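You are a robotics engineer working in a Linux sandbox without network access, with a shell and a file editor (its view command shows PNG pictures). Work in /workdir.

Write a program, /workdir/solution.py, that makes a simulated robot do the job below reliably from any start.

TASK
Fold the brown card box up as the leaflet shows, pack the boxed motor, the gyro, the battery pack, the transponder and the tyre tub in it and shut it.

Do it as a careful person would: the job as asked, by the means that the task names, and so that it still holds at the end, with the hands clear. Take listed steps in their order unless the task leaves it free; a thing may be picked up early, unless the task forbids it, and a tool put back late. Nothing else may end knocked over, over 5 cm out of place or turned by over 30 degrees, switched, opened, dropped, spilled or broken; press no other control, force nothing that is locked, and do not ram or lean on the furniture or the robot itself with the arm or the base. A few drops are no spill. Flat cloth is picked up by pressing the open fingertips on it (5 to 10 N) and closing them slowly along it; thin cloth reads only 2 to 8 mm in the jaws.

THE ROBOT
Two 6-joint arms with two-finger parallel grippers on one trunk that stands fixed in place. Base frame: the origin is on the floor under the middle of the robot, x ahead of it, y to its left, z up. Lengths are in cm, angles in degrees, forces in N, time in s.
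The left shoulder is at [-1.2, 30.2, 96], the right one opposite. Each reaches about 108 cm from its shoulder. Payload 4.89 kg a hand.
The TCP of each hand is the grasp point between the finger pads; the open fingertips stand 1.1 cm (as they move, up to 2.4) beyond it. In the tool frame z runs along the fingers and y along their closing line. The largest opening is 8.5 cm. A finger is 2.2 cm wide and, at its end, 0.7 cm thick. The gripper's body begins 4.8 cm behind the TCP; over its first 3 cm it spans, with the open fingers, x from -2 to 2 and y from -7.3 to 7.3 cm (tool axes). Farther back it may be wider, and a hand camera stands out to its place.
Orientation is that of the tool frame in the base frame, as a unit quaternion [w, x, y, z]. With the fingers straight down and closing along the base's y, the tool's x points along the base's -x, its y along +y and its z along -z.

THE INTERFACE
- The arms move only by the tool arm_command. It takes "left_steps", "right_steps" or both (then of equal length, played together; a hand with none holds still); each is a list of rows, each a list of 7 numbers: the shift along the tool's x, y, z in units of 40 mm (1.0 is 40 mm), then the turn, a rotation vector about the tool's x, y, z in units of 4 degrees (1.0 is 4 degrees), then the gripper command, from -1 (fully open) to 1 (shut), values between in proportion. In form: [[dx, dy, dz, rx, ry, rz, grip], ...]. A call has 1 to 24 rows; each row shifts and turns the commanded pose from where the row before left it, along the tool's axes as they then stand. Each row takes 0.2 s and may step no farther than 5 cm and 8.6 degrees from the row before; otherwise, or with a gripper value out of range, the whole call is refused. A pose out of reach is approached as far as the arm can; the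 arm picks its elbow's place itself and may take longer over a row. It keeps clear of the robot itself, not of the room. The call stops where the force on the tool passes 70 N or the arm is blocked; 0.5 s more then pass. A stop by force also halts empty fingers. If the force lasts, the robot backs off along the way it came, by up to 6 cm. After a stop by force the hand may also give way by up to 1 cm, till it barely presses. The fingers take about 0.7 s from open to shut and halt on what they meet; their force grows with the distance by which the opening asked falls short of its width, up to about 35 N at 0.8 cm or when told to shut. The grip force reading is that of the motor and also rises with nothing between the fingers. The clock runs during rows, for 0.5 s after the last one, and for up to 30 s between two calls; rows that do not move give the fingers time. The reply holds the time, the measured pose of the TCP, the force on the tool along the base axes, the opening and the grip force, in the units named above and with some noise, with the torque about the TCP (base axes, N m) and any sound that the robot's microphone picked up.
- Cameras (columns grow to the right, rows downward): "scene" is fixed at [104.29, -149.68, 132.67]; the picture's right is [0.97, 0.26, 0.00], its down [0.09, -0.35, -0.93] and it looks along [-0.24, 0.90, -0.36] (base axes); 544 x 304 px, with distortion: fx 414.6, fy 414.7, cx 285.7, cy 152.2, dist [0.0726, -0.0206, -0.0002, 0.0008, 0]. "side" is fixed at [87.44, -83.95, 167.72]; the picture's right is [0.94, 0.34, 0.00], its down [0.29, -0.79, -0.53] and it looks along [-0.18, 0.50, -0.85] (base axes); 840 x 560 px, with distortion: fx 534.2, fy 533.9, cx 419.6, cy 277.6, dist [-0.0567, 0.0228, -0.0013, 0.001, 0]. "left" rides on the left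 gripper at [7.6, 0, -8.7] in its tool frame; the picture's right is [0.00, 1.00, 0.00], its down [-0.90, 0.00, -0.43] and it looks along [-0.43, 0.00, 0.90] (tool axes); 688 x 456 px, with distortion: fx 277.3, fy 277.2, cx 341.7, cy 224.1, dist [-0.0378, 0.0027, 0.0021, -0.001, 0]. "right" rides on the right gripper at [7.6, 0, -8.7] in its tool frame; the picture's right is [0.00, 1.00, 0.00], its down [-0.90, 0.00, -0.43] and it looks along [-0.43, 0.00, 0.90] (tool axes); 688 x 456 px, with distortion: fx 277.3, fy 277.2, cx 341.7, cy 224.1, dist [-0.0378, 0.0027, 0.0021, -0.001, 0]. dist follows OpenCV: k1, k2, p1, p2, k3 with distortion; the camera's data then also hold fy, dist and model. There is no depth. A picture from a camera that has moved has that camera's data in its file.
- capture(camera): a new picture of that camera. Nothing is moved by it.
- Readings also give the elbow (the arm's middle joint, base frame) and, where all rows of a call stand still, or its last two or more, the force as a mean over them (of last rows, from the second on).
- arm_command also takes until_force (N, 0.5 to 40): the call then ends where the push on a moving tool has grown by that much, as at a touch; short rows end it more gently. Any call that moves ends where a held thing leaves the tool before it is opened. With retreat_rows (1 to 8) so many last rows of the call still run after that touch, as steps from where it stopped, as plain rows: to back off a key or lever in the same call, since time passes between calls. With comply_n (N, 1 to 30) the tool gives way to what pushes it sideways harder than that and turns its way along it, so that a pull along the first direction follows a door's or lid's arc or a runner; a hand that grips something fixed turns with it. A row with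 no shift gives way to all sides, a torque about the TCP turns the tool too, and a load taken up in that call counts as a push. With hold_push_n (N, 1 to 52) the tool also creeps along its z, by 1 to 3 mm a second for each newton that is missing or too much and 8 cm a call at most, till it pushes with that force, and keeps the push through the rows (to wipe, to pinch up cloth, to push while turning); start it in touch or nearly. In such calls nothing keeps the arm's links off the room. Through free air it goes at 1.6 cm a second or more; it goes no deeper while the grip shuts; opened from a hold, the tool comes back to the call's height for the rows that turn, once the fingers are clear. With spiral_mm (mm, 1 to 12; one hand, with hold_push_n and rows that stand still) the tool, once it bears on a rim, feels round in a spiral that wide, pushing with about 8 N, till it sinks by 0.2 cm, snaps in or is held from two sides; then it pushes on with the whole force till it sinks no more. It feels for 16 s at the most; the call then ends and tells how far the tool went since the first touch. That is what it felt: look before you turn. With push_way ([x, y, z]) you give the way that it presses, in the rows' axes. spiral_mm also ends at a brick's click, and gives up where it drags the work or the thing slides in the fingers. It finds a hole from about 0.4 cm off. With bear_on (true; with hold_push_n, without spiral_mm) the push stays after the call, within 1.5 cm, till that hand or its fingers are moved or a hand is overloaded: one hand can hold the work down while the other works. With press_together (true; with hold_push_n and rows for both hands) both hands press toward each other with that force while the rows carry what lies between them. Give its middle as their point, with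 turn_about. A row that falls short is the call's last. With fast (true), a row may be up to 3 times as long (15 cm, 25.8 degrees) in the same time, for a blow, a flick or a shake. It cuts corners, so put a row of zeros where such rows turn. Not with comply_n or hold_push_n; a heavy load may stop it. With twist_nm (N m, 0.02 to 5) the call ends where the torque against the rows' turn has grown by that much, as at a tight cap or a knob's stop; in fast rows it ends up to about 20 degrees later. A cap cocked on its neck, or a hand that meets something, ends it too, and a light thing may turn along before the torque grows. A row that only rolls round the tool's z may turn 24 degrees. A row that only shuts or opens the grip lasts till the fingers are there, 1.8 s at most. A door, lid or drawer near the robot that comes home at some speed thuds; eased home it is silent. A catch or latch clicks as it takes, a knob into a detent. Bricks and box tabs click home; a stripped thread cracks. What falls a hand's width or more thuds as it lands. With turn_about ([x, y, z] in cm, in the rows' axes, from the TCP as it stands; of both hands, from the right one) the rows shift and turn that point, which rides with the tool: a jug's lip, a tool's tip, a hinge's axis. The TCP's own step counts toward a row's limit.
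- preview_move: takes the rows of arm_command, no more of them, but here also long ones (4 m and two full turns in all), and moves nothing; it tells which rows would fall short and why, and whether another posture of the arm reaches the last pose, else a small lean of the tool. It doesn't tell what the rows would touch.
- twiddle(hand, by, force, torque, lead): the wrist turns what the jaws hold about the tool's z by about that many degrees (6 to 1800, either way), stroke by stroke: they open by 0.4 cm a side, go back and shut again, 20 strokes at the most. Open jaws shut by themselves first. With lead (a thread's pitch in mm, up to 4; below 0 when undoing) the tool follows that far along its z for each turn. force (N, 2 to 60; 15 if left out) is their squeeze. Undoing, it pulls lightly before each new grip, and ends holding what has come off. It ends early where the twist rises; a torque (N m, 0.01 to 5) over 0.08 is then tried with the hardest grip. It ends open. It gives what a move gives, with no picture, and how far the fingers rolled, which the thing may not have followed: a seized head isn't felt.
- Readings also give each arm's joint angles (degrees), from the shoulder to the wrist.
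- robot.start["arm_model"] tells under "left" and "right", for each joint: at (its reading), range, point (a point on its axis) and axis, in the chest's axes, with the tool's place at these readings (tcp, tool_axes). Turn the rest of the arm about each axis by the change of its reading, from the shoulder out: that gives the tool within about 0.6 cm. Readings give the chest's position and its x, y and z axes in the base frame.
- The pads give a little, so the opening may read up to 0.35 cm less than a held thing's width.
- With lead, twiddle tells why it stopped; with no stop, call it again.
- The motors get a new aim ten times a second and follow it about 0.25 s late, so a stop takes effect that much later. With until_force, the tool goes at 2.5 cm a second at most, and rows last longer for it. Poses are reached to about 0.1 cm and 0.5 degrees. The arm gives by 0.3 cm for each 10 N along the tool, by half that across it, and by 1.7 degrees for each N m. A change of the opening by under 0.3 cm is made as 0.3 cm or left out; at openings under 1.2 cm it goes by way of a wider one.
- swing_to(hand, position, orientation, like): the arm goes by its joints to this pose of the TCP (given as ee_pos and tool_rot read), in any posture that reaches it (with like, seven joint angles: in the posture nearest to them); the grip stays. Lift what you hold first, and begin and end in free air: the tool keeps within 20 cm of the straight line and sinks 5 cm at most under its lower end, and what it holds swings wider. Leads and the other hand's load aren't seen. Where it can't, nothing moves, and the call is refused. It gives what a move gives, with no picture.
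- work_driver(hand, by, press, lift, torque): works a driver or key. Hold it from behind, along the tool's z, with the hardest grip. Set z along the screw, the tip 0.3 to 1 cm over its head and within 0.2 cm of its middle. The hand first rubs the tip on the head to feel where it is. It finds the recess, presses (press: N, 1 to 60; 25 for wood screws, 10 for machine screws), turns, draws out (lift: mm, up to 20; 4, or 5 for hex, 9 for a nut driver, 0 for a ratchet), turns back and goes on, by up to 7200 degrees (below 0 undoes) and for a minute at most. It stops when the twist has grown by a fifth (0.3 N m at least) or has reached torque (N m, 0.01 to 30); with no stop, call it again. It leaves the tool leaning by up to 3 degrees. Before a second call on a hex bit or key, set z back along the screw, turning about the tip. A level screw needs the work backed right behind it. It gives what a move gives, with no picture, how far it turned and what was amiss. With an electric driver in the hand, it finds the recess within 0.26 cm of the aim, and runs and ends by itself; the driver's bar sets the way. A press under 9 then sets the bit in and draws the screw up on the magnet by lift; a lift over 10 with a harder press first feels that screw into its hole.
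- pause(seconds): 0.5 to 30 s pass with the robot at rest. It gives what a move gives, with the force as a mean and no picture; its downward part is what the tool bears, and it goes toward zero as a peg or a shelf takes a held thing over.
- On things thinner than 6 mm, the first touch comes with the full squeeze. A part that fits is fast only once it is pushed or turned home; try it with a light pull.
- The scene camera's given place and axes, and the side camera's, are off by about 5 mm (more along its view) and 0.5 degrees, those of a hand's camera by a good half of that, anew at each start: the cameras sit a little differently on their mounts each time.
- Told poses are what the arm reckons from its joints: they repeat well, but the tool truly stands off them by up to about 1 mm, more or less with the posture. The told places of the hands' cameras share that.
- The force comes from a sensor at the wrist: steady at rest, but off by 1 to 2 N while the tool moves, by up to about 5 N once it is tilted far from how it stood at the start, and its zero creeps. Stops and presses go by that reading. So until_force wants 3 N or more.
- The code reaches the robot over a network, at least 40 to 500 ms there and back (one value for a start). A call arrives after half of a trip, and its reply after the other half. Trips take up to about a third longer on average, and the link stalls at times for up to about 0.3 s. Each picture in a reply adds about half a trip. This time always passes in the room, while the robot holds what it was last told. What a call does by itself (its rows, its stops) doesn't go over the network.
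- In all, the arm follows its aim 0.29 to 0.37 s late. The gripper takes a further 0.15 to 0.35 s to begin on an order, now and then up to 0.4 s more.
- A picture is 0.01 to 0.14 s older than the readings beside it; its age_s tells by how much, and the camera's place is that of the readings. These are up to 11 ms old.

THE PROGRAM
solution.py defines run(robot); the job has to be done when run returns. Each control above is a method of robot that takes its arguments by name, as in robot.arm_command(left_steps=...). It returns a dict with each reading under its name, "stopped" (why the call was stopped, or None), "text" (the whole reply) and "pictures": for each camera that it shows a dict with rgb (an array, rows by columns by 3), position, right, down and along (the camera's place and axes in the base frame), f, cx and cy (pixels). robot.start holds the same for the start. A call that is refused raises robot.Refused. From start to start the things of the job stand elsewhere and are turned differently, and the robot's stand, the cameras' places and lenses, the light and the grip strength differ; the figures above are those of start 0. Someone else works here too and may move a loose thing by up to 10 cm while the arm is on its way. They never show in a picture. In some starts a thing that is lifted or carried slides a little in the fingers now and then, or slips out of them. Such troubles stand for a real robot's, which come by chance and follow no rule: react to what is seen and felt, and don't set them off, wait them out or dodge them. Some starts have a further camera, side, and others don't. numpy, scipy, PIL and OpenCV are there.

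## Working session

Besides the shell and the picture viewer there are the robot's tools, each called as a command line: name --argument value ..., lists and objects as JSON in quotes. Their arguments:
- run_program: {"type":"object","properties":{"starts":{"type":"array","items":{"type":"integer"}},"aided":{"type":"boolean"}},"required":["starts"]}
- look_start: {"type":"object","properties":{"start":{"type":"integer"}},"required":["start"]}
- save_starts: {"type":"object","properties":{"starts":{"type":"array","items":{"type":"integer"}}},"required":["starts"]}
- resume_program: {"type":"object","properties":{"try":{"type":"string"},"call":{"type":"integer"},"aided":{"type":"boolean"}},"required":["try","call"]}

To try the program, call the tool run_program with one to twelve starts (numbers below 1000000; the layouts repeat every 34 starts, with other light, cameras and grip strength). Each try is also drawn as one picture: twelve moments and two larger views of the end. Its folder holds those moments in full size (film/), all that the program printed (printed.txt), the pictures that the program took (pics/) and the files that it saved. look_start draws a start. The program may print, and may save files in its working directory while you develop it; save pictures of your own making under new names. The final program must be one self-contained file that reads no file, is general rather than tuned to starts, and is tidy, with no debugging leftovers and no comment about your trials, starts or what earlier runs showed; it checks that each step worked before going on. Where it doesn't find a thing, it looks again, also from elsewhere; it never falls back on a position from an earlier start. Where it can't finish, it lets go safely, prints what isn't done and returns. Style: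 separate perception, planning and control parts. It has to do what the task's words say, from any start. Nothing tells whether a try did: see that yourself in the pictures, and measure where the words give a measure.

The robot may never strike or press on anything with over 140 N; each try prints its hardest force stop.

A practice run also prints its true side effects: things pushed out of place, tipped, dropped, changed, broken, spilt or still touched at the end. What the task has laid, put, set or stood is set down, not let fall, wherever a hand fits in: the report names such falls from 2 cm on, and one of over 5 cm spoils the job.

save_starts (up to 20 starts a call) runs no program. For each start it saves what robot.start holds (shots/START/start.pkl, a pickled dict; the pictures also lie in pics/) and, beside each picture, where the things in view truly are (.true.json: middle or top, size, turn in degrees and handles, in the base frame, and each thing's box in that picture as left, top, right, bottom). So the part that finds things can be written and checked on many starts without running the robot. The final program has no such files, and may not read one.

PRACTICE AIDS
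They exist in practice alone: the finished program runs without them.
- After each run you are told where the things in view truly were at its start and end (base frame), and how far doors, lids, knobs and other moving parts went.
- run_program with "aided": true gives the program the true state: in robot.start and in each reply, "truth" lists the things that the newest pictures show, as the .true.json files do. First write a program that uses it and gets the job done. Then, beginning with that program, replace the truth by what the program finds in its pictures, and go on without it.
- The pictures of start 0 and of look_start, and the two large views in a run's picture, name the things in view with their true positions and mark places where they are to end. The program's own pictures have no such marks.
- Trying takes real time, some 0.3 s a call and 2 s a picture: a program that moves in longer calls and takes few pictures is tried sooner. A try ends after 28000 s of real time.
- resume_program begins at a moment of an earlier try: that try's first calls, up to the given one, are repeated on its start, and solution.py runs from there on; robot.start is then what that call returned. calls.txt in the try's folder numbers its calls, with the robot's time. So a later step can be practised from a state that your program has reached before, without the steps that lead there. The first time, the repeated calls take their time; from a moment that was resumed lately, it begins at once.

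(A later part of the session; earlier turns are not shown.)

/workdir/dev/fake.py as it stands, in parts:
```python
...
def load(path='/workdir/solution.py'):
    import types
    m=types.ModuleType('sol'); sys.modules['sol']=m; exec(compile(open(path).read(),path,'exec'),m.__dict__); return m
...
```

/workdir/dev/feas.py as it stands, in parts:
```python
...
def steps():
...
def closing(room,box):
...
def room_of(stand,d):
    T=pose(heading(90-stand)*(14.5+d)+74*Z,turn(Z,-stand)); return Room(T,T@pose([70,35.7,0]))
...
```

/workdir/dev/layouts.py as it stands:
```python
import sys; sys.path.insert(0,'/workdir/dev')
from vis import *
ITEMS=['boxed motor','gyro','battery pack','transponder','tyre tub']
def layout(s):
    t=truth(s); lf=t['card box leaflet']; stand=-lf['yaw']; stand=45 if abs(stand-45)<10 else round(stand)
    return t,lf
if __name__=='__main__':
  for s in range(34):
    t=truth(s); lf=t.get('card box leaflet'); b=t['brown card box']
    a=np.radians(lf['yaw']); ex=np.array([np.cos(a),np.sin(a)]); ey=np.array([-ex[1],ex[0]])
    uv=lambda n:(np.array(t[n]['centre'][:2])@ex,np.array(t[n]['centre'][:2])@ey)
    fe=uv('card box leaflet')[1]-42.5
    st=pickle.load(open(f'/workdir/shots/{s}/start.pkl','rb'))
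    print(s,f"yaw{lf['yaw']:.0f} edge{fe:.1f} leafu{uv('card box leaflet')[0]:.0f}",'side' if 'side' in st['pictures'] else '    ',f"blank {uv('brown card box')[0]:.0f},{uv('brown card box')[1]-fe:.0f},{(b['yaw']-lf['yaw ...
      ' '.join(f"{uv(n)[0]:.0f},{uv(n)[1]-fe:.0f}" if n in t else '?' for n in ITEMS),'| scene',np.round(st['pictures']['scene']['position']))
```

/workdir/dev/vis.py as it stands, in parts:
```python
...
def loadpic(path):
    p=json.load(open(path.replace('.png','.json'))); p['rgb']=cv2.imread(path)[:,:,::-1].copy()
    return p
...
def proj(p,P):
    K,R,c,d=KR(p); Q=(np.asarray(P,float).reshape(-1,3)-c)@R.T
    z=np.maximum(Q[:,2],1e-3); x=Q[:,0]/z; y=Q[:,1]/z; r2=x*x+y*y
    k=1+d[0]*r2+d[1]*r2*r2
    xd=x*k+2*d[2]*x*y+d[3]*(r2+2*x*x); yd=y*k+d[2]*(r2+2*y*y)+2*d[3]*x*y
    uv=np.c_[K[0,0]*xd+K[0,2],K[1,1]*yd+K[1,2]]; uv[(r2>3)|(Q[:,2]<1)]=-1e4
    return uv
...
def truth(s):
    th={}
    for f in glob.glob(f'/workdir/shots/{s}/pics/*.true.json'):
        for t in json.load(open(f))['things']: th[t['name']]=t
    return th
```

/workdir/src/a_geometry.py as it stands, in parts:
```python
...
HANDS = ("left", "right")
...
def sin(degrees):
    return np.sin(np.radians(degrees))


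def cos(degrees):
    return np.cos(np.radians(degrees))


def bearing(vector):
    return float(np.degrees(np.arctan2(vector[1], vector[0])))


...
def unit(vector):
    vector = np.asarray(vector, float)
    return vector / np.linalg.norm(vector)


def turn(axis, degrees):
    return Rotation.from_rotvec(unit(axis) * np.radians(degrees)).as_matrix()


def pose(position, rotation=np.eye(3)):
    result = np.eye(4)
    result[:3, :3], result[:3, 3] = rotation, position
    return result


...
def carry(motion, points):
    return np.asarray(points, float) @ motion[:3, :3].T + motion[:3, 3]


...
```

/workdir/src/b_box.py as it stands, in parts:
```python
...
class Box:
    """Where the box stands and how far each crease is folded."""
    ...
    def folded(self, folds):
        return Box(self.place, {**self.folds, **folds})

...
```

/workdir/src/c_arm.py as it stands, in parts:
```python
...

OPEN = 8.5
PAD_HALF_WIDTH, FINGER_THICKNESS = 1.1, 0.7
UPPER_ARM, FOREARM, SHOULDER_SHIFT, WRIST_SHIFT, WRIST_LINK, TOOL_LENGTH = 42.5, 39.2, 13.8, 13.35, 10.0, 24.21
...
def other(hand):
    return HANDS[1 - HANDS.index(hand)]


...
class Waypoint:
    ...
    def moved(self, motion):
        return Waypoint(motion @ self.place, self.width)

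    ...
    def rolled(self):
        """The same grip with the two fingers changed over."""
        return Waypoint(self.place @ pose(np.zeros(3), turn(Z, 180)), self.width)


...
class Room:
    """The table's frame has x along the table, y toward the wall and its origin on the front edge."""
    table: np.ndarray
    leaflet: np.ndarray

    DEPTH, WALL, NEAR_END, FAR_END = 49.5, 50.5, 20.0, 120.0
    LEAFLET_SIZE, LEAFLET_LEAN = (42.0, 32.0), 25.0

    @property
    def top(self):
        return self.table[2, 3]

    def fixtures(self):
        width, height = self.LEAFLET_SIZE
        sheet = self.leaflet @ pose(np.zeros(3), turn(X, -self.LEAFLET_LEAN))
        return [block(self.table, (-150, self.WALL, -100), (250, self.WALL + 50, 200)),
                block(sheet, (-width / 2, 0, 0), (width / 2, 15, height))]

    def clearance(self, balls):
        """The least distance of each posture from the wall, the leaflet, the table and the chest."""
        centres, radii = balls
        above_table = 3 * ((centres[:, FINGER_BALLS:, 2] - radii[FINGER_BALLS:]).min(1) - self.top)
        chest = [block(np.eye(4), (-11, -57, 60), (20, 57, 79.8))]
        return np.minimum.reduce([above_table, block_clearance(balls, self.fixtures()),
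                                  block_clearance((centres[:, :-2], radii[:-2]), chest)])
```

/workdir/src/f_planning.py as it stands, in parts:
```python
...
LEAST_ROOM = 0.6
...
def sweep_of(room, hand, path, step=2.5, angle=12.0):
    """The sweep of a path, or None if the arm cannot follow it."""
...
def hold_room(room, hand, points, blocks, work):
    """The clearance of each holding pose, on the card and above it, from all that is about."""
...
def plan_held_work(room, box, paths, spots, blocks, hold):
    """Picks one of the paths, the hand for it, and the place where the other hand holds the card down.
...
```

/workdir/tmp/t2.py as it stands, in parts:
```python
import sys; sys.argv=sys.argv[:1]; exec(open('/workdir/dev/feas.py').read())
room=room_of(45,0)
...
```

```bash
cd /workdir; cat > dev/scan.py <<'E'
import sys,os; os.environ['OMP_NUM_THREADS']='1'; args=sys.argv[1:]; sys.argv=sys.argv[:1]; exec(open('/workdir/dev/feas.py').read())
S=list(steps())
def full(room,box):
    c=closing(room,box)
    if c[0]<LEAST_ROOM: return 'c'
    PL=[]
    for n,paths,spots,states in S[::-1]:
        placed=[[p.moved(box.place) for p in path] for path in paths]; placed+=[[p.rolled() for p in path] for path in placed]
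        if not any(w and w.room>LEAST_ROOM for w in(sweep_of(room,h,p) for h in HANDS for p in placed)): return 'q'
        PL.append(placed)
    least=c[0]
    for placed,(n,paths,spots,states) in zip(PL,S[::-1]):
        blocks=sum((box.folded(f).blocks(without=('floor','lid','back')) for f in states),[])
        try: w,p=plan_held_work(room,box,placed,spots,blocks,None)
        except Trouble: return 'h'+str(len(S)-1-PL.index(placed) if 0 else n.replace(' ','')[:1]+n[-3:])
        least=min(least,w.room,hold_room(room,other(w.hand),[p],blocks,w)[0])
    return f'{least:.1f}{c[1]}'
for stand,d,yaws,us,vs in eval(args[0]):
    room=room_of(stand,d)
    for yaw in yaws:
        print('stand',stand,d,'yaw',yaw,'u',us)
        for v in vs: print(f'  v{v:3}',' '.join(f'{full(room,Box(room.table@pose([u,v,0],turn(Z,90+yaw)),{})):>7}' for u in us),flush=True)
E
(python dev/scan.py "[(0,0,(-20,0,20),(58,64,70,76),(5,9,13)),(0,5,(-20,0,20),(58,64,70,76),(5,9,13)),(0,0,(160,180,200),(40,46,52),(5,9,13))]" > tmp/scan0.txt &
python dev/scan.py "[(45,0,(-15,0,15),(58,64,70,76),(9,13,17)),(45,10,(-15,0,15),(58,64,70,76),(9,13,17)),(45,0,(165,180,195),(44,50,56,62),(9,13,17))]" > tmp/scan45.txt; wait); cat tmp/scan0.txt tmp/scan45.txt
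```

```text
stand 0 0 yaw -20 u (58, 64, 70, 76)
  v  5       c       c       c       c
  v  9       c       c       c       c
  v 13       c       c       c       c
stand 0 0 yaw 0 u (58, 64, 70, 76)
  v  5       c       c       c       c
  v  9       c       c       c       c
  v 13       c       c       c       c
stand 0 0 yaw 20 u (58, 64, 70, 76)
  v  5  0.6R25  1.3R25  1.3R25       q
  v  9  0.6R25  1.3R25  1.3R25       q
  v 13  0.6R25       q       q       c
stand 0 5 yaw -20 u (58, 64, 70, 76)
  v  5       c       c       c       c
  v  9       c       c       c       c
  v 13       c       c       c       c
stand 0 5 yaw 0 u (58, 64, 70, 76)
  v  5       c       c       c       c
  v  9       c       c       c       c
  v 13       c       c       c       c
stand 0 5 yaw 20 u (58, 64, 70, 76)
  v  5  0.6R25  1.3R25  1.3R25       c
  v  9  0.6R25       q       q       c
  v 13       q       q       c       c
stand 0 0 yaw 160 u (40, 46, 52)
  v  5       c       c       c
  v  9       c       c       c
  v 13       c       c       c
stand 0 0 yaw 180 u (40, 46, 52)
  v  5       c       c       c
  v  9       c       c       c
  v 13       c       c       c
stand 0 0 yaw 200 u (40, 46, 52)
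  v  5       q   hleft       c
  v  9       q   hleft       c
  v 13       c       q       c
stand 45 0 yaw -15 u (58, 64, 70, 76)
  v  9       c   hllid   hllid       c
  v 13       c   hllid   hllid       c
  v 17  1.3L25       q       q       c
stand 45 0 yaw 0 u (58, 64, 70, 76)
  v  9  2.0L25   hllid   hllid       c
  v 13       c   hllid   hllid       c
  v 17       c   hllid   hllid       c
stand 45 0 yaw 15 u (58, 64, 70, 76)
  v  9  1.3L25  1.3L25  1.3L25       c
  v 13  1.3L25  1.3L25  1.3L25       c
  v 17  1.3L25  1.3L25   hllid       c
stand 45 10 yaw -15 u (58, 64, 70, 76)
  v  9  1.3L25   hllid   hllid       c
  v 13  1.3L25   hllid   hllid       c
  v 17  1.3L25       q       q       c
stand 45 10 yaw 0 u (58, 64, 70, 76)
  v  9       c   hllid   hllid       c
  v 13       c   hllid   hllid       c
  v 17       c   hllid       q       c
stand 45 10 yaw 15 u (58, 64, 70, 76)
  v  9  1.3L25  1.3L25       q       c
  v 13  1.3L25  0.9L25       q       c
  v 17  1.3L25       q       c       c
stand 45 0 yaw 165 u (44, 50, 56, 62)
  v  9  1.0R25  1.3R25  1.3R25  1.3R25
  v 13  1.3R25  1.3R25  1.3R25  1.3R25
  v 17  1.3R25  1.3R25  1.3R25  1.3R25
stand 45 0 yaw 180 u (44, 50, 56, 62)
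  v  9  2.0R25  2.0R25  2.0R25       c
  v 13  2.0R25  2.0R25       c       c
  v 17  1.8R25  0.7R25       c       c
stand 45 0 yaw 195 u (44, 50, 56, 62)
  v  9  1.3R25       c       c       c
  v 13       c       c       c       c
  v 17       c       c       c       c
```

```bash
cd /workdir; python - <<'E'
import cv2,numpy as np,glob
ims=[]
for s,c in [(0,'left'),(4,'left'),(10,'left'),(15,'left'),(18,'left'),(28,'left'),(20,'right'),(26,'right'),(6,'left')]:
    im=cv2.imread(f'shots/{s}/pics/000_{c}.png'); im=cv2.resize(im,(560,371),interpolation=cv2.INTER_AREA); cv2.putText(im,str(s)+c,(5,25),0,.9,(0,0,255),2); ims.append(im)
cv2.imwrite('tmp/a.png',np.vstack([np.hstack(ims[r*3:r*3+3]) for r in range(3)]))
E
ls runs/029_start0/pics runs/036_start0/pics | grep -E 'left|right' | grep png | tr '\n' ' '
```

```text
078_right.png 085_right.png 109_left.png 115_left.png 133_right.png 136_right.png 154_right.png 156_right.png 172_left.png 174_left.png 191_left.png 193_left.png 309_right.png 315_right.png 334_left.png 339_left.png 350_left.png 355_left.png 
```

View /workdir/tmp/a.png

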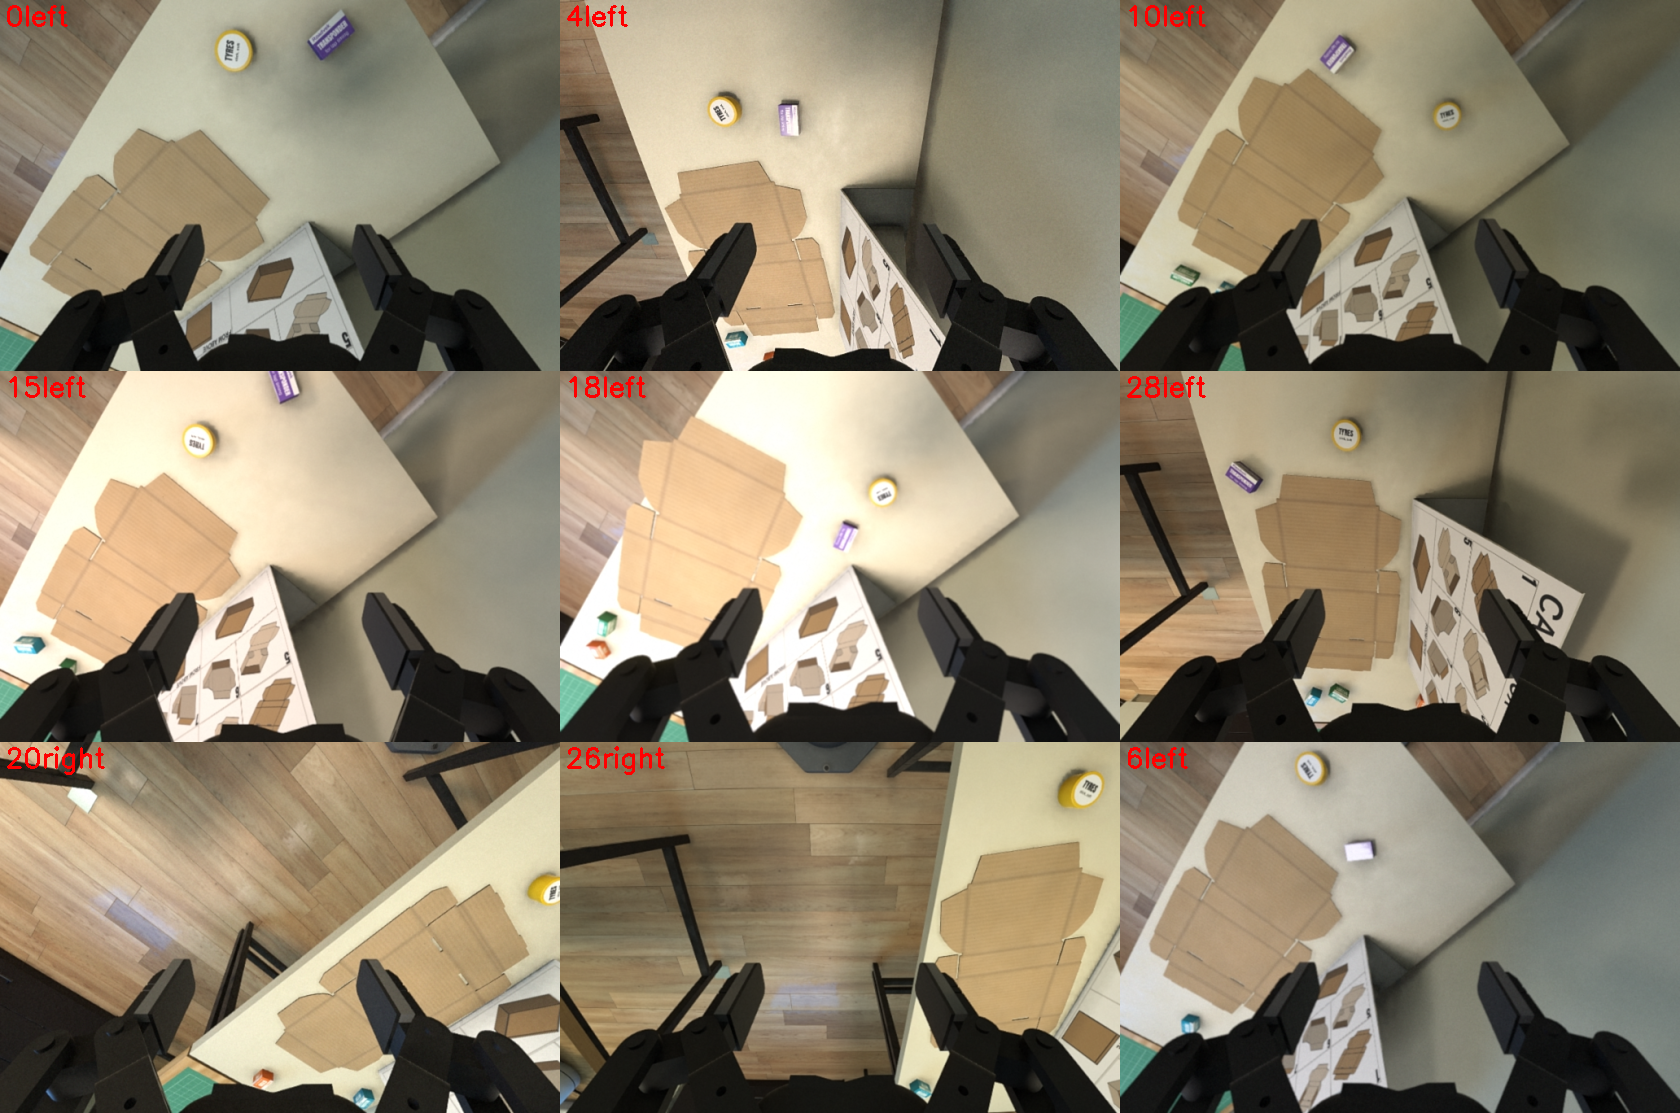

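```bash
cd /workdir; python - <<'E'
import cv2,numpy as np,glob
fs=['029_start0/pics/085_right','029_start0/pics/115_left','029_start0/pics/136_right','029_start0/pics/193_left','036_start0/pics/315_right','036_start0/pics/355_left']
ims=[cv2.resize(cv2.imread(f'runs/{f}.png'),(560,371),interpolation=cv2.INTER_AREA) for f in fs]
cv2.imwrite('tmp/a.png',np.vstack([np.hstack(ims[r*3:r*3+3]) for r in range(2)]))
E
cat runs/036_start0/pics/355_left.json; python - <<'E'
import pickle
d=pickle.load(open('/workdir/shots/0/start.pkl','rb')); print({k:(v if k!='rgb' else v.shape) for k,v in d['pictures']['left'].items()})
E
```

```text
{"position": [40.28, -9.82, 94.54], "right": [-0.6625, 0.7428, -0.0972], "down": [0.6464, 0.6324, 0.427], "along": [0.3786, 0.22, -0.899], "f": 277.3, "cx": 341.7, "cy": 224.1, "fy": 277.2, "dist": [-0.0378, 0.0027, 0.0021, -0.001, 0], "model": "radial", "age_s": 0.041}{'position': array([ 48.08,  -4.42, 105.88]), 'right': array([-1.3e-03,  1.0e+00,  5.0e-04]), 'down': array([0.9026, 0.001 , 0.4304]), 'along': array([ 0.4304,  0.0011, -0.9026]), 'f': 277.3, 'cx': 341.7, 'cy': 224.1, 'fy': 277.2, 'dist': array([-0.0378,  0.0027,  0.0021, -0.001 ,  0.    ]), 'model': 'radial', 'age_s': 0.027, 'rgb': (456, 688, 3)}
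```

View /workdir/tmp/a.png

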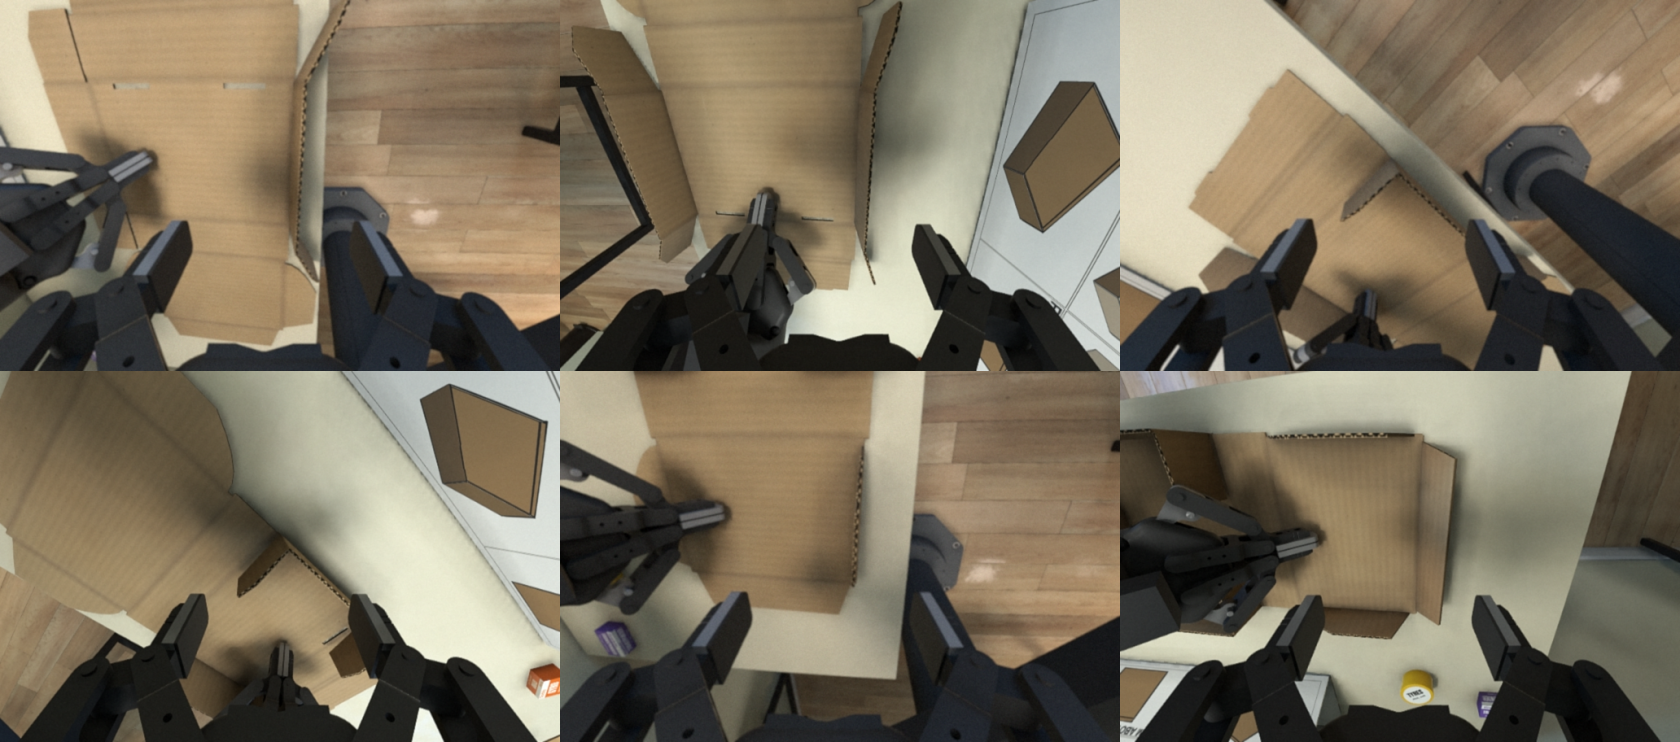

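```bash
cd /workdir; cat > tmp/col.py <<'E'
import sys; sys.path.insert(0,'/workdir/dev')
from vis import *
from layouts import ITEMS
np.set_printoptions(precision=2,suppress=True,linewidth=200)
rows=[];crops=[]
for s in range(34):
    t=truth(s); b=t['brown card box']; a=np.radians(b['yaw']); R=np.array([[np.cos(a),-np.sin(a),0],[np.sin(a),np.cos(a),0],[0,0,1]])
    rng=np.random.default_rng(0)
    card=np.c_[rng.uniform(-8,8,400),rng.uniform(-16,28,400),np.zeros(400)]@R.T+b['centre']
    tab=np.concatenate([np.array(t[n]['centre'])*(1,1,0)+(0,0,74)+5*np.c_[np.cos(np.arange(30)),np.sin(np.arange(30)),np.zeros(30)] for n in ITEMS])
    for c in('scene','left','right'):
        p=loadpic(f'shots/{s}/pics/000_{c}.png'); L=np.log(cv2.GaussianBlur(p['rgb'].astype(np.float32),(0,0),1)+4)
        o=[]
        for P in(card,tab):
            uv=proj(p,P).round().astype(int); ok=(uv>=0).all(1)&(uv[:,0]<L.shape[1])&(uv[:,1]<L.shape[0]); v=L[uv[ok,1],uv[ok,0]]; v=v[v.max(1)>np.log(70)]
            o+=list(np.median(np.c_[v[:,0]-v[:,1],v[:,1]-v[:,2],np.exp(v[:,1])],0)) if len(v)>15 else [np.nan]*3
        rows.append(o)
    if s in(0,6,10,15,18,26,28,3):
      for n in ITEMS:
        best=None
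        for c in('side','left','right','scene'):
            p=loadpic(f'shots/{s}/pics/000_{c}.png'); uv=proj(p,[t[n]['centre']])[0]; d=np.linalg.norm(np.array(p['position'])-t[n]['centre'])/p['f']
            h,w=p['rgb'].shape[:2]
            if 20<uv[0]<w-20 and 20<uv[1]<h-20 and p['rgb'][int(uv[1]),int(uv[0])].max()>70 and(best is None or d<best[0]): best=(d,p,uv)
        d,p,uv=best; r=4.5/d
        crops.append(cv2.resize(cv2.getRectSubPix(p['rgb'],(int(2*r),int(2*r)),tuple(map(float,uv))),(130,130),interpolation=cv2.INTER_CUBIC))
r=np.array(rows); print('card rg gb G | table rg gb G'); print(np.nanpercentile(r,[0,5,50,95,100],axis=0)); print(np.nanpercentile(r[:,:2]-r[:,3:5],[0,5,50,95,100],axis=0).T)
cv2.imwrite('tmp/a.png',np.hstack([np.vstack(crops[i*5:i*5+5]) for i in range(8)])[:,:,::-1])
E
python tmp/col.py
```

```text
card rg gb G | table rg gb G
[[  0.07   0.14 132.36  -0.05   0.02 163.31]
 [  0.11   0.2  141.83  -0.01   0.06 179.18]
 [  0.15   0.28 166.7    0.02   0.13 213.14]
 [  0.21   0.35 194.4    0.07   0.2  247.83]
 [  0.25   0.43 217.01   0.12   0.27 258.74]]
[[0.11 0.12 0.13 0.14 0.18]
 [0.12 0.13 0.15 0.18 0.24]]
```

View /workdir/tmp/a.png

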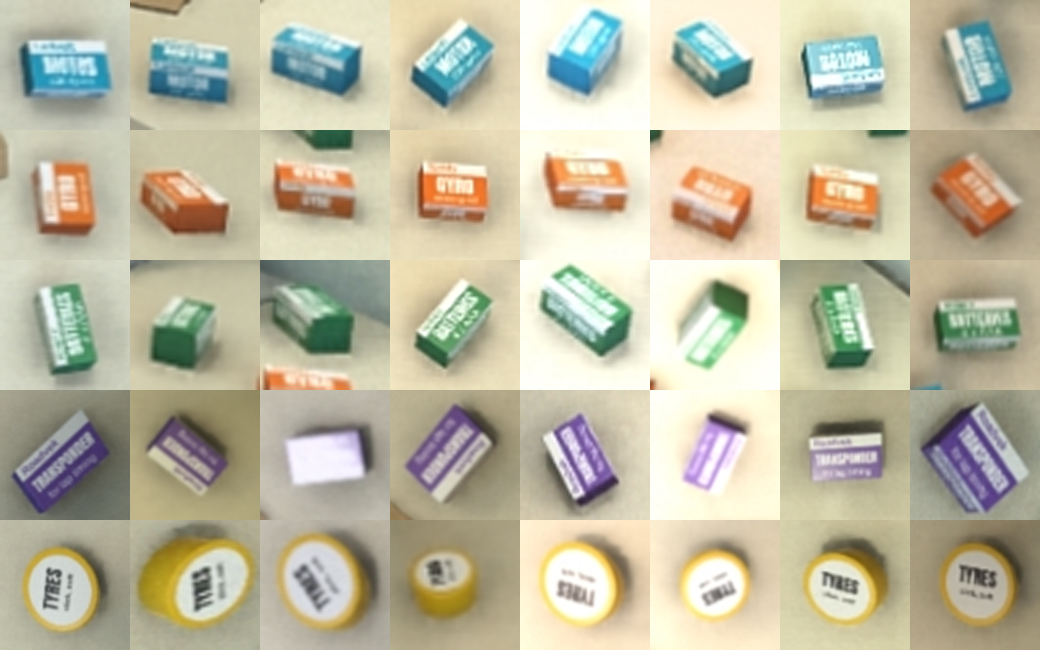

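```bash
cd /workdir; cat > src/d_perception.py <<'E'
# ======================================================================================
# Perception
# ======================================================================================

CARD_WARMTH = 0.41


class Picture:
    """A camera's picture; mount is what the camera stands off the place that the robot tells."""

    def __init__(self, camera, shot, mount=np.eye(4)):
        self.camera, self.rgb = camera, np.asarray(shot["rgb"], np.float32)
        axes = Rotation.from_matrix(np.column_stack([shot["right"], shot["down"], shot["along"]])).as_matrix()
        self.told = pose(shot["position"], axes)
        self.place = self.told @ mount
        self.lens = np.array([[shot["f"], 0, shot["cx"]], [0, shot.get("fy", shot["f"]), shot["cy"]], [0, 0, 1]])
        self.distortion = np.array(shot.get("dist", np.zeros(5)), float)
        self.tone = np.log(cv2.GaussianBlur(self.rgb, (0, 0), 0.8) + 6)
        red, green, blue = np.moveaxis(self.tone, -1, 0)
        self.warmth, self.lit = 2 * red - green - blue, self.tone.max(-1) > np.log(75)

    @property
    def eye(self):
        return self.place[:3, 3]

    def project(self, points, place=None):
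        """The pixels of points in the base frame; NaN for those far outside the view."""
        place = self.place if place is None else place
        x, y, depth = np.moveaxis((points - place[:3, 3]) @ place[:3, :3], -1, 0)
        depth = np.where((depth > 1) & (x * x + y * y < 5 * depth * depth), depth, np.nan)
        x, y = x / depth, y / depth
        k1, k2, p1, p2, k3 = self.distortion
        square = x * x + y * y
        scale = 1 + square * (k1 + square * (k2 + square * k3)) + 2 * (p1 * y + p2 * x)
        return np.stack([x * scale + p2 * square, y * scale + p1 * square], -1) * self.lens.diagonal()[:2] + self.lens[:2, 2]

    def on_level(self, pixels, height):
        """Where the rays through pixels meet the level plane at this height."""
        flat = cv2.undistortPoints(np.float64(pixels).reshape(-1, 1, 2), self.lens, self.distortion)[:, 0]
        rays = np.column_stack([flat, np.ones(len(flat))]) @ self.place[:3, :3].T
        return self.eye + rays * ((height - self.eye[2]) / np.minimum(rays[:, 2:], -1e-3))

    def over_table(self, room, height=0.0):
        """Which pixels look at the table top, and not at the leaflet."""
        rows, columns = self.lit.shape
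        grid = np.stack(np.meshgrid(np.arange(2, columns, 4), np.arange(2, rows, 4)), -1)
        points = self.on_level(grid, room.top + height)
        sheet = hidden(self.eye, points, room.fixtures()[1:])
        mask = ((room.inside(points) > 0.5) & ~sheet).reshape(grid.shape[:2])
        return cv2.resize(np.uint8(mask), (columns, rows), interpolation=cv2.INTER_NEAREST) > 0

    def table_warmth(self, region):
        """The table's warmth, from the two humps that it and the card make among the region's pixels."""
        bins = np.arange(-0.6, 1.4, 0.01)
        counts = np.histogram(self.warmth[region & self.lit], bins)[0] + 1e-3
        humps = np.sqrt(np.convolve(counts, cv2.getGaussianKernel(31, 4)[:, 0], "same"))
        pairs = humps + np.roll(humps, -round(CARD_WARMTH * 100))
        return bins[np.argmax(pairs * np.exp(-(bins[:-1] - 0.18) ** 2 / 0.5))]

    def cardness(self, room):
        """1 where the card lies before the table, -1 on the bare table, and 0 where it cannot be told."""
        region = self.over_table(room)
        share = (self.warmth - self.table_warmth(region)) / CARD_WARMTH
        return np.float32(np.clip(4 * share - 2, -1, 1) * (region & self.lit & (share > -1) & (share < 2.6)))


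def sample(image, pixels):
    """The image's values at pixels; NaN outside it."""
    flat = np.float32(np.nan_to_num(pixels, nan=-9)).reshape(-1, 2)
    padded = np.resize(flat, (len(flat) // 1000 + 1, 1000, 2))
    values = cv2.remap(np.float32(image), padded, None, cv2.INTER_LINEAR, borderValue=(np.nan,) * 4)
    return values.reshape(-1, *image.shape[2:])[:len(flat)].reshape(*pixels.shape[:-1], *image.shape[2:])


def hidden(eye, points, blocks, short=0.0):
    """Which points lie behind one of the blocks, by more than short, when seen from eye."""
    result = np.zeros(len(points), bool)
    ends = 1 - short / np.linalg.norm(points - eye, axis=1)
    for place, half in blocks:
        start, rays = (eye - place[:3, 3]) @ place[:3, :3], (points - eye) @ place[:3, :3] + 1e-12
        first, second = (-half - start) / rays, (half - start) / rays
        enters, leaves = np.minimum(first, second).max(1), np.maximum(first, second).min(1)
        result |= (enters < leaves) & (enters > 0) & (enters < ends)
    return result


def border(corners, spacing):
    """Points along a polygon's sides, with the direction of the side at each."""
    corners = np.asarray(corners, float)
    points, directions = [], []
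    for start, end in zip(corners, np.roll(corners, -1, 0)):
        count = max(1, round(np.linalg.norm(end - start) / spacing))
        points.append(start + np.outer((np.arange(count) + 0.5) / count, end - start))
        directions.append(np.tile(unit(end - start), (count, 1)))
    return np.concatenate(points), np.concatenate(directions)


def across(picture, points, directions):
    """The pixels of points on edges, and the picture's directions across these edges."""
    pixels = picture.project(points)
    along = picture.project(points + 0.1 * directions) - pixels
    return pixels, along[..., ::-1] * (1, -1) / (np.linalg.norm(along, axis=-1, keepdims=True) + 1e-9)


def contrast(picture, points, directions):
    """How plainly an edge runs through each point, from 0 to 1; NaN where the point is not in sight."""
    pixels, normals = across(picture, points, directions)
    tones = sample(picture.tone, pixels[..., None, :] + np.arange(-2.5, 3)[:, None] * normals[..., None, :])
    steps = np.abs(tones[..., 2:, :] - tones[..., :-2, :]).max((-1, -2))
    return np.where(tones.max((-1, -2)) > np.log(60), np.tanh(steps / 0.25), np.nan)


def nearest_drop(image, pixels, normals, reach):
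    """Along each normal, where the image falls off most steeply, and by how much."""
    offsets = np.arange(-reach - 2, reach + 2.1, 0.5)
    values = sample(image, pixels[:, None] + offsets[:, None] * normals[:, None])
    drops = np.nan_to_num(values[:, :-6] - values[:, 6:])
    weights = np.maximum(drops - 0.6 * drops.max(1, keepdims=True), 0)
    weights *= np.abs(np.arange(drops.shape[1]) - drops.argmax(1)[:, None]) <= 4
    found = weights @ offsets[3:-3] / (weights.sum(1) + 1e-9)
    return pixels + found[:, None] * normals, drops.max(1)


def moved_on_table(place, change):
    return place @ pose((change[0], change[1], 0), turn(Z, change[2]))


# ---- the table and the leaflet ---------------------------------------------------------

def paleness(picture):
    return picture.tone[..., 1] - 0.8 * picture.warmth


def find_table(pictures):
    """The table's frame, from the pale rectangle of its size that stands out best in a view from above."""
    span = np.arange(-160.0, 161.0)
    points = np.stack([*np.meshgrid(span, span), np.full((len(span),) * 2, TABLE_HEIGHT)], -1)
    rims = np.zeros(points.shape[:2])
    for picture in pictures:
        pixels = picture.project(points)
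        seen = np.where(sample(picture.lit, pixels) > 0.9, sample(paleness(picture), pixels), np.nan)
        slopes = np.nan_to_num(np.gradient(seen))
        slopes /= np.linalg.norm(slopes, axis=0) + 0.1
        rims -= np.gradient(slopes[0], axis=0) + np.gradient(slopes[1], axis=1)
    best = (-np.inf, None)
    for angle in np.arange(-180.0, 180.0):
        turned = cv2.warpAffine(rims, cv2.getRotationMatrix2D((160, 160), angle, 1), rims.shape)
        scores = cv2.boxFilter(turned, -1, (int(Room.LENGTH), int(Room.DEPTH)), anchor=(0, 0))[160:210, 80:220]
        row, column = np.unravel_index(scores.argmax(), scores.shape)
        if scores.max() > best[0]:
            best = (scores.max(), pose(TABLE_HEIGHT * Z, turn(Z, angle)) @ pose((column - 80.5, row - 0.5, 0)))
    return refine_table(pictures, best[1])


def refine_table(pictures, table):
    """Fits the table's front edge and ends as the cameras above the table top show them."""
    corners = [(0, 0, 0), (Room.LENGTH, 0, 0), (Room.LENGTH, Room.DEPTH, 0), (0, Room.DEPTH, 0)]
    rim, directions = border(corners, 1.0)
    outward = np.cross(directions, Z)
    for reach in (14, 6, 3):
        marks = []
        for picture in pictures:
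            behind = ((carry(np.linalg.inv(table), picture.eye) - rim) * outward).sum(1) < 0
            used = behind & (outward[:, 1] < 0.5) & (outward[:, 0] < 0.5)
            pixels, normals = across(picture, carry(table, rim[used]), directions[used] @ table[:3, :3].T)
            found, drops = nearest_drop(paleness(picture), pixels, -normals, reach)
            fine = (drops > 0.2) & (sample(picture.lit, found - 3 * normals) > 0.5)
            marks.append((picture, rim[used][fine], found[fine], normals[fine]))

        def misfit(change):
            return np.concatenate([change / 20, *(
                np.nan_to_num(((picture.project(carry(moved_on_table(table, change), points)) - found) * normals).sum(1))
                for picture, points, found, normals in marks)])

        table = moved_on_table(table, least_squares(misfit, np.zeros(3), loss="cauchy", f_scale=reach / 3).x)
    return table


def find_leaflet(pictures, table):
    """The foot of the leaflet, which leans toward the wall on the back half of the table."""
    width, height = Room.LEAFLET_SIZE
    slope = turn(X, -Room.LEAFLET_LEAN)
    rim, directions = border([(-width / 2, 0, 0), (width / 2, 0, 0), (width / 2, 0, height), (-width / 2, 0, height)], 2.5)
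    feet = np.array(list(itertools.product(np.arange(20, Room.LENGTH - 20, 0.7), np.arange(25, 42, 0.7), [0])))
    points = carry(table, feet[:, None] + rim @ slope.T)
    scores = sum(np.nan_to_num(contrast(picture, points, directions @ (table[:3, :3] @ slope).T) - 0.3).sum(1)
                 for picture in pictures)
    return table @ pose(feet[scores.argmax()])


def find_room(pictures):
    table = find_table(pictures)
    return Room(table, find_leaflet(pictures, table))
E
python - <<'E'
p='/workdir/src/c_arm.py'; s=open(p).read()
s=s.replace('''    """The table's frame has x along the table, y toward the wall and its origin on the front edge."""''','''    """The table's frame has its origin at a front corner, x along the front edge and y toward the wall."""''')
s=s.replace("DEPTH, WALL, NEAR_END, FAR_END = 49.5, 50.5, 20.0, 120.0","LENGTH, DEPTH, WALL = 100.0, 49.5, 50.5")
s=s.replace('''    def fixtures(self):''','''    def inside(self, points):
        """How far points lie inside the rim of the table top."""
        x, y, _ = np.moveaxis(carry(np.linalg.inv(self.table), points), -1, 0)
        return np.minimum(np.minimum(x, self.LENGTH - x), np.minimum(y, self.DEPTH - y))

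    def fixtures(self):''')
s=s.replace("OPEN = 8.5\n","TABLE_HEIGHT = 74.0\nOPEN = 8.5\n")
open(p,'w').write(s)
E
cat > dev/ld.py <<'E'
import sys,types,pickle,time,glob,json,os
os.environ.setdefault('OMP_NUM_THREADS','1')
sys.path.insert(0,'/workdir/dev')
import numpy as np, cv2
from vis import truth,loadpic
m=types.ModuleType('sol'); sys.modules['sol']=m
exec(compile('\n\n'.join(open(f).read() for f in sorted(glob.glob('/workdir/src/*.py'))),'/workdir/tmp/all.py','exec'),m.__dict__)
open('/workdir/tmp/all.py','w').write('\n\n'.join(open(f).read() for f in sorted(glob.glob('/workdir/src/*.py'))))
from sol import *
np.set_printoptions(precision=2,suppress=True,linewidth=200)
def startpics(s,side=False):
    d=pickle.load(open(f'/workdir/shots/{s}/start.pkl','rb'))
    return [Picture(c,p) for c,p in d['pictures'].items() if side or c!='side']
E
cat > tmp/t3.py <<'E'
exec(open('/workdir/dev/ld.py').read())
R={}
for s in range(34):
    t=time.time(); P=startpics(s); room=find_room(P); T=room.table; R[s]=(room.table,room.leaflet)
    print(s,'yaw %.1f'%bearing(T[:3,0]),'u0,v0',(T[:3,3]@T[:3,:3])[:2],'leaf',carry(np.linalg.inv(T),room.leaflet[:3,3])[:2],'%.1fs'%(time.time()-t))
pickle.dump(R,open('/workdir/tmp/rooms.pkl','wb'))
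E
python tmp/t3.py
```

```text
0 yaw -45.2 u0,v0 [20.62 15.5 ] leaf [60.6 32.7] 0.8s
1 yaw -45.3 u0,v0 [19.8  25.65] leaf [49.4 32. ] 0.7s
2 yaw -44.9 u0,v0 [20.24 15.13] leaf [49.4 33.4] 0.6s
3 yaw -45.2 u0,v0 [20.2 24.8] leaf [49.4 32.7] 0.6s
4 yaw -0.1 u0,v0 [33.12 15.03] leaf [35.4 36.2] 0.7s
5 yaw -44.8 u0,v0 [20.51 14.62] leaf [49.4 32.7] 0.7s
6 yaw -44.9 u0,v0 [20.   15.03] leaf [50.8 30.6] 0.7s
7 yaw -44.8 u0,v0 [21.02 15.36] leaf [48.  34.1] 0.6s
8 yaw -45.0 u0,v0 [20.42 14.84] leaf [50.8 29.9] 0.6s
9 yaw -45.1 u0,v0 [20.18 24.95] leaf [45.9 36.9] 0.6s
10 yaw -45.0 u0,v0 [20.27 15.02] leaf [50.8 32.7] 0.5s
11 yaw 0.2 u0,v0 [19.16 14.07] leaf [50.8 34.8] 0.6s
12 yaw -45.0 u0,v0 [19.72 14.88] leaf [64.1 27.1] 0.7s
13 yaw -45.1 u0,v0 [19.83 14.18] leaf [47.3 36.9] 0.7s
14 yaw -44.9 u0,v0 [20.07 14.93] leaf [50.8 32.7] 0.7s
15 yaw -44.9 u0,v0 [19.86 14.72] leaf [48.7 33.4] 0.6s
16 yaw -45.2 u0,v0 [20.03 25.33] leaf [49.4 32.7] 0.5s
17 yaw -44.9 u0,v0 [19.7  15.02] leaf [50.1 33.4] 0.6s
18 yaw -44.9 u0,v0 [20.18 14.88] leaf [44.5 36.2] 0.6s
19 yaw -44.9 u0,v0 [20.05 14.63] leaf [52.2 28.5] 0.7s
20 yaw -45.0 u0,v0 [15.88 16.01] leaf [55.  32.7] 0.7s
21 yaw -44.5 u0,v0 [19.72 14.67] leaf [50.8 32. ] 0.7s
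22 yaw -45.2 u0,v0 [19.68 15.34] leaf [45.2 37.6] 0.7s
23 yaw -45.1 u0,v0 [20.42 19.7 ] leaf [48.7 32.7] 0.7s
24 yaw -45.2 u0,v0 [19.5  15.45] leaf [49.4 32.7] 0.7s
25 yaw -45.1 u0,v0 [19.84 15.32] leaf [50.8 27.8] 0.7s
26 yaw 0.2 u0,v0 [20.44 20.3 ] leaf [46.6 34.8] 0.7s
27 yaw -45.3 u0,v0 [19.8  14.96] leaf [45.9 36.9] 0.7s
28 yaw -0.2 u0,v0 [21.27 15.54] leaf [50.1 35.5] 0.6s
29 yaw -45.2 u0,v0 [20.33 15.16] leaf [57.1 38.3] 0.6s
30 yaw -45.2 u0,v0 [19.84 15.11] leaf [49.4 32.7] 0.6s
31 yaw -44.9 u0,v0 [20.11 14.95] leaf [49.4 33.4] 0.6s
32 yaw -45.2 u0,v0 [19.98 15.  ] leaf [49.4 34.8] 0.7s
33 yaw -44.9 u0,v0 [19.71 14.31] leaf [50.1 33.4] 0.6s
```

```bash
cd /workdir; cat > tmp/t4.py <<'E'
exec(open('/workdir/dev/ld.py').read())
ims=[]
for s,c in((0,'scene'),(4,'scene'),(28,'scene'),(0,'left'),(4,'left'),(28,'left')):
    P=[p for p in startpics(s) if p.camera==c][0]; st=45 if s==0 else 0
    T=pose(74*Z,turn(Z,-st))@pose([20,15,0]); L=T@pose([50,35.2,0],turn(X,-25))
    im=np.uint8(P.rgb).copy(); im=cv2.resize(im,None,fx=2,fy=2,interpolation=cv2.INTER_CUBIC)
    for M,cs in((L,[(-21,0,0),(21,0,0),(21,0,32),(-21,0,32)]),(T,[(0,0,0),(100,0,0),(100,49.5,0),(0,49.5,0)])):
        for uv in P.project(carry(M,border(cs,1.5)[0])):
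            if np.isfinite(uv).all(): cv2.circle(im,tuple(np.int32(uv*2+.5)),2,(255,0,0),-1)
    ims.append(cv2.resize(im,(660,int(660*im.shape[0]/im.shape[1])),interpolation=cv2.INTER_AREA))
cv2.imwrite('tmp/a.png',np.vstack([np.hstack(ims[:3]),np.hstack(ims[3:])])[:,:,::-1])
E
python tmp/t4.py
```

```text
(no output)
```

View /workdir/tmp/a.png

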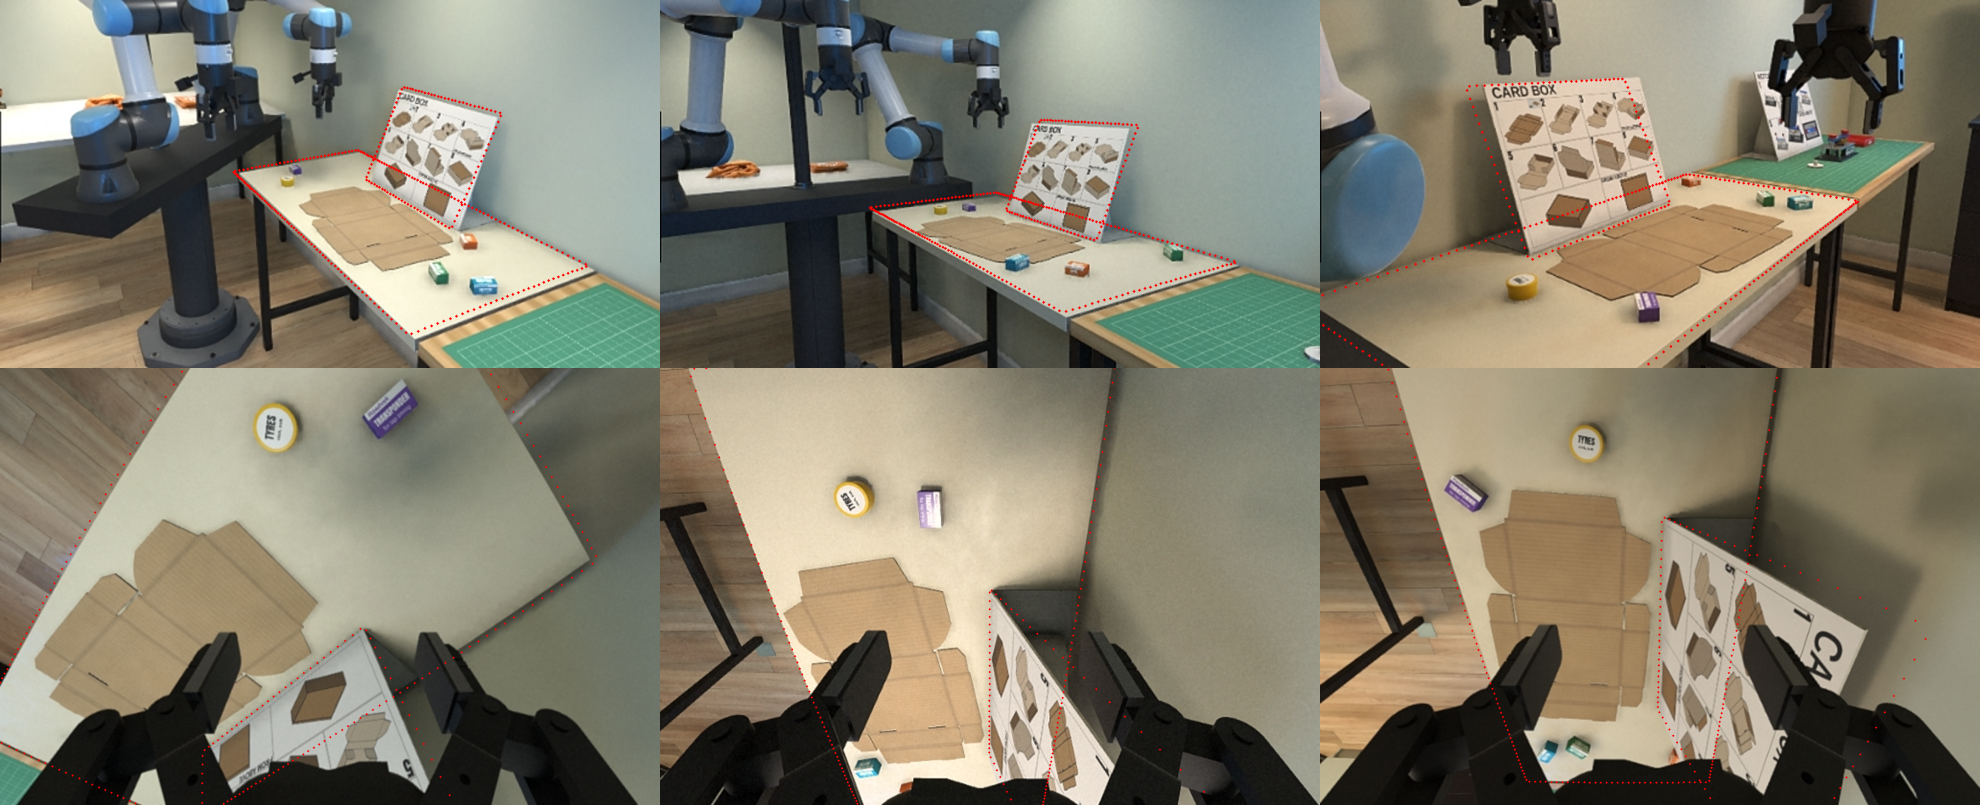

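```bash
cd /workdir; cat > tmp/t5.py <<'E'
exec(open('/workdir/dev/ld.py').read())
S=[(0,45,0),(2,45,0),(5,45,0),(7,45,0),(8,45,0),(4,0,0),(11,0,0),(28,0,0),(26,0,5),(3,45,10),(9,45,10),(14,45,0),(17,45,0),(19,45,0)]
PS=[(startpics(s,True),pose(74*Z,turn(Z,-st))@pose([20,15+d,0])) for s,st,d in S]
res=[]
for lean in(14,16,18,20,22):
  for h in(29.7,30.2,30.7,31.2):
    for v in(34.9,35.2,35.5):
      rim,di=border([(-21,0,0),(21,0,0),(21,0,h),(-21,0,h)],1.5); sc=[]
      for P,T in PS:
        L=T@pose([50,v,0],turn(X,-lean))
        sc+=[np.nansum(contrast(p,carry(L,rim),di@L[:3,:3].T)-.4) for p in P]
      res.append((round(sum(sc)),lean,h,v))
print(sorted(res)[::-1][:10])
E
python tmp/t5.py
```

```text
[(748, 18, 30.2, 35.5), (701, 18, 30.2, 35.2), (696, 18, 29.7, 35.5), (678, 18, 30.7, 35.2), (668, 16, 30.7, 35.5), (665, 18, 30.7, 35.5), (645, 16, 30.2, 35.5), (625, 18, 30.7, 34.9), (611, 18, 29.7, 35.2), (608, 20, 30.2, 34.9)]
```

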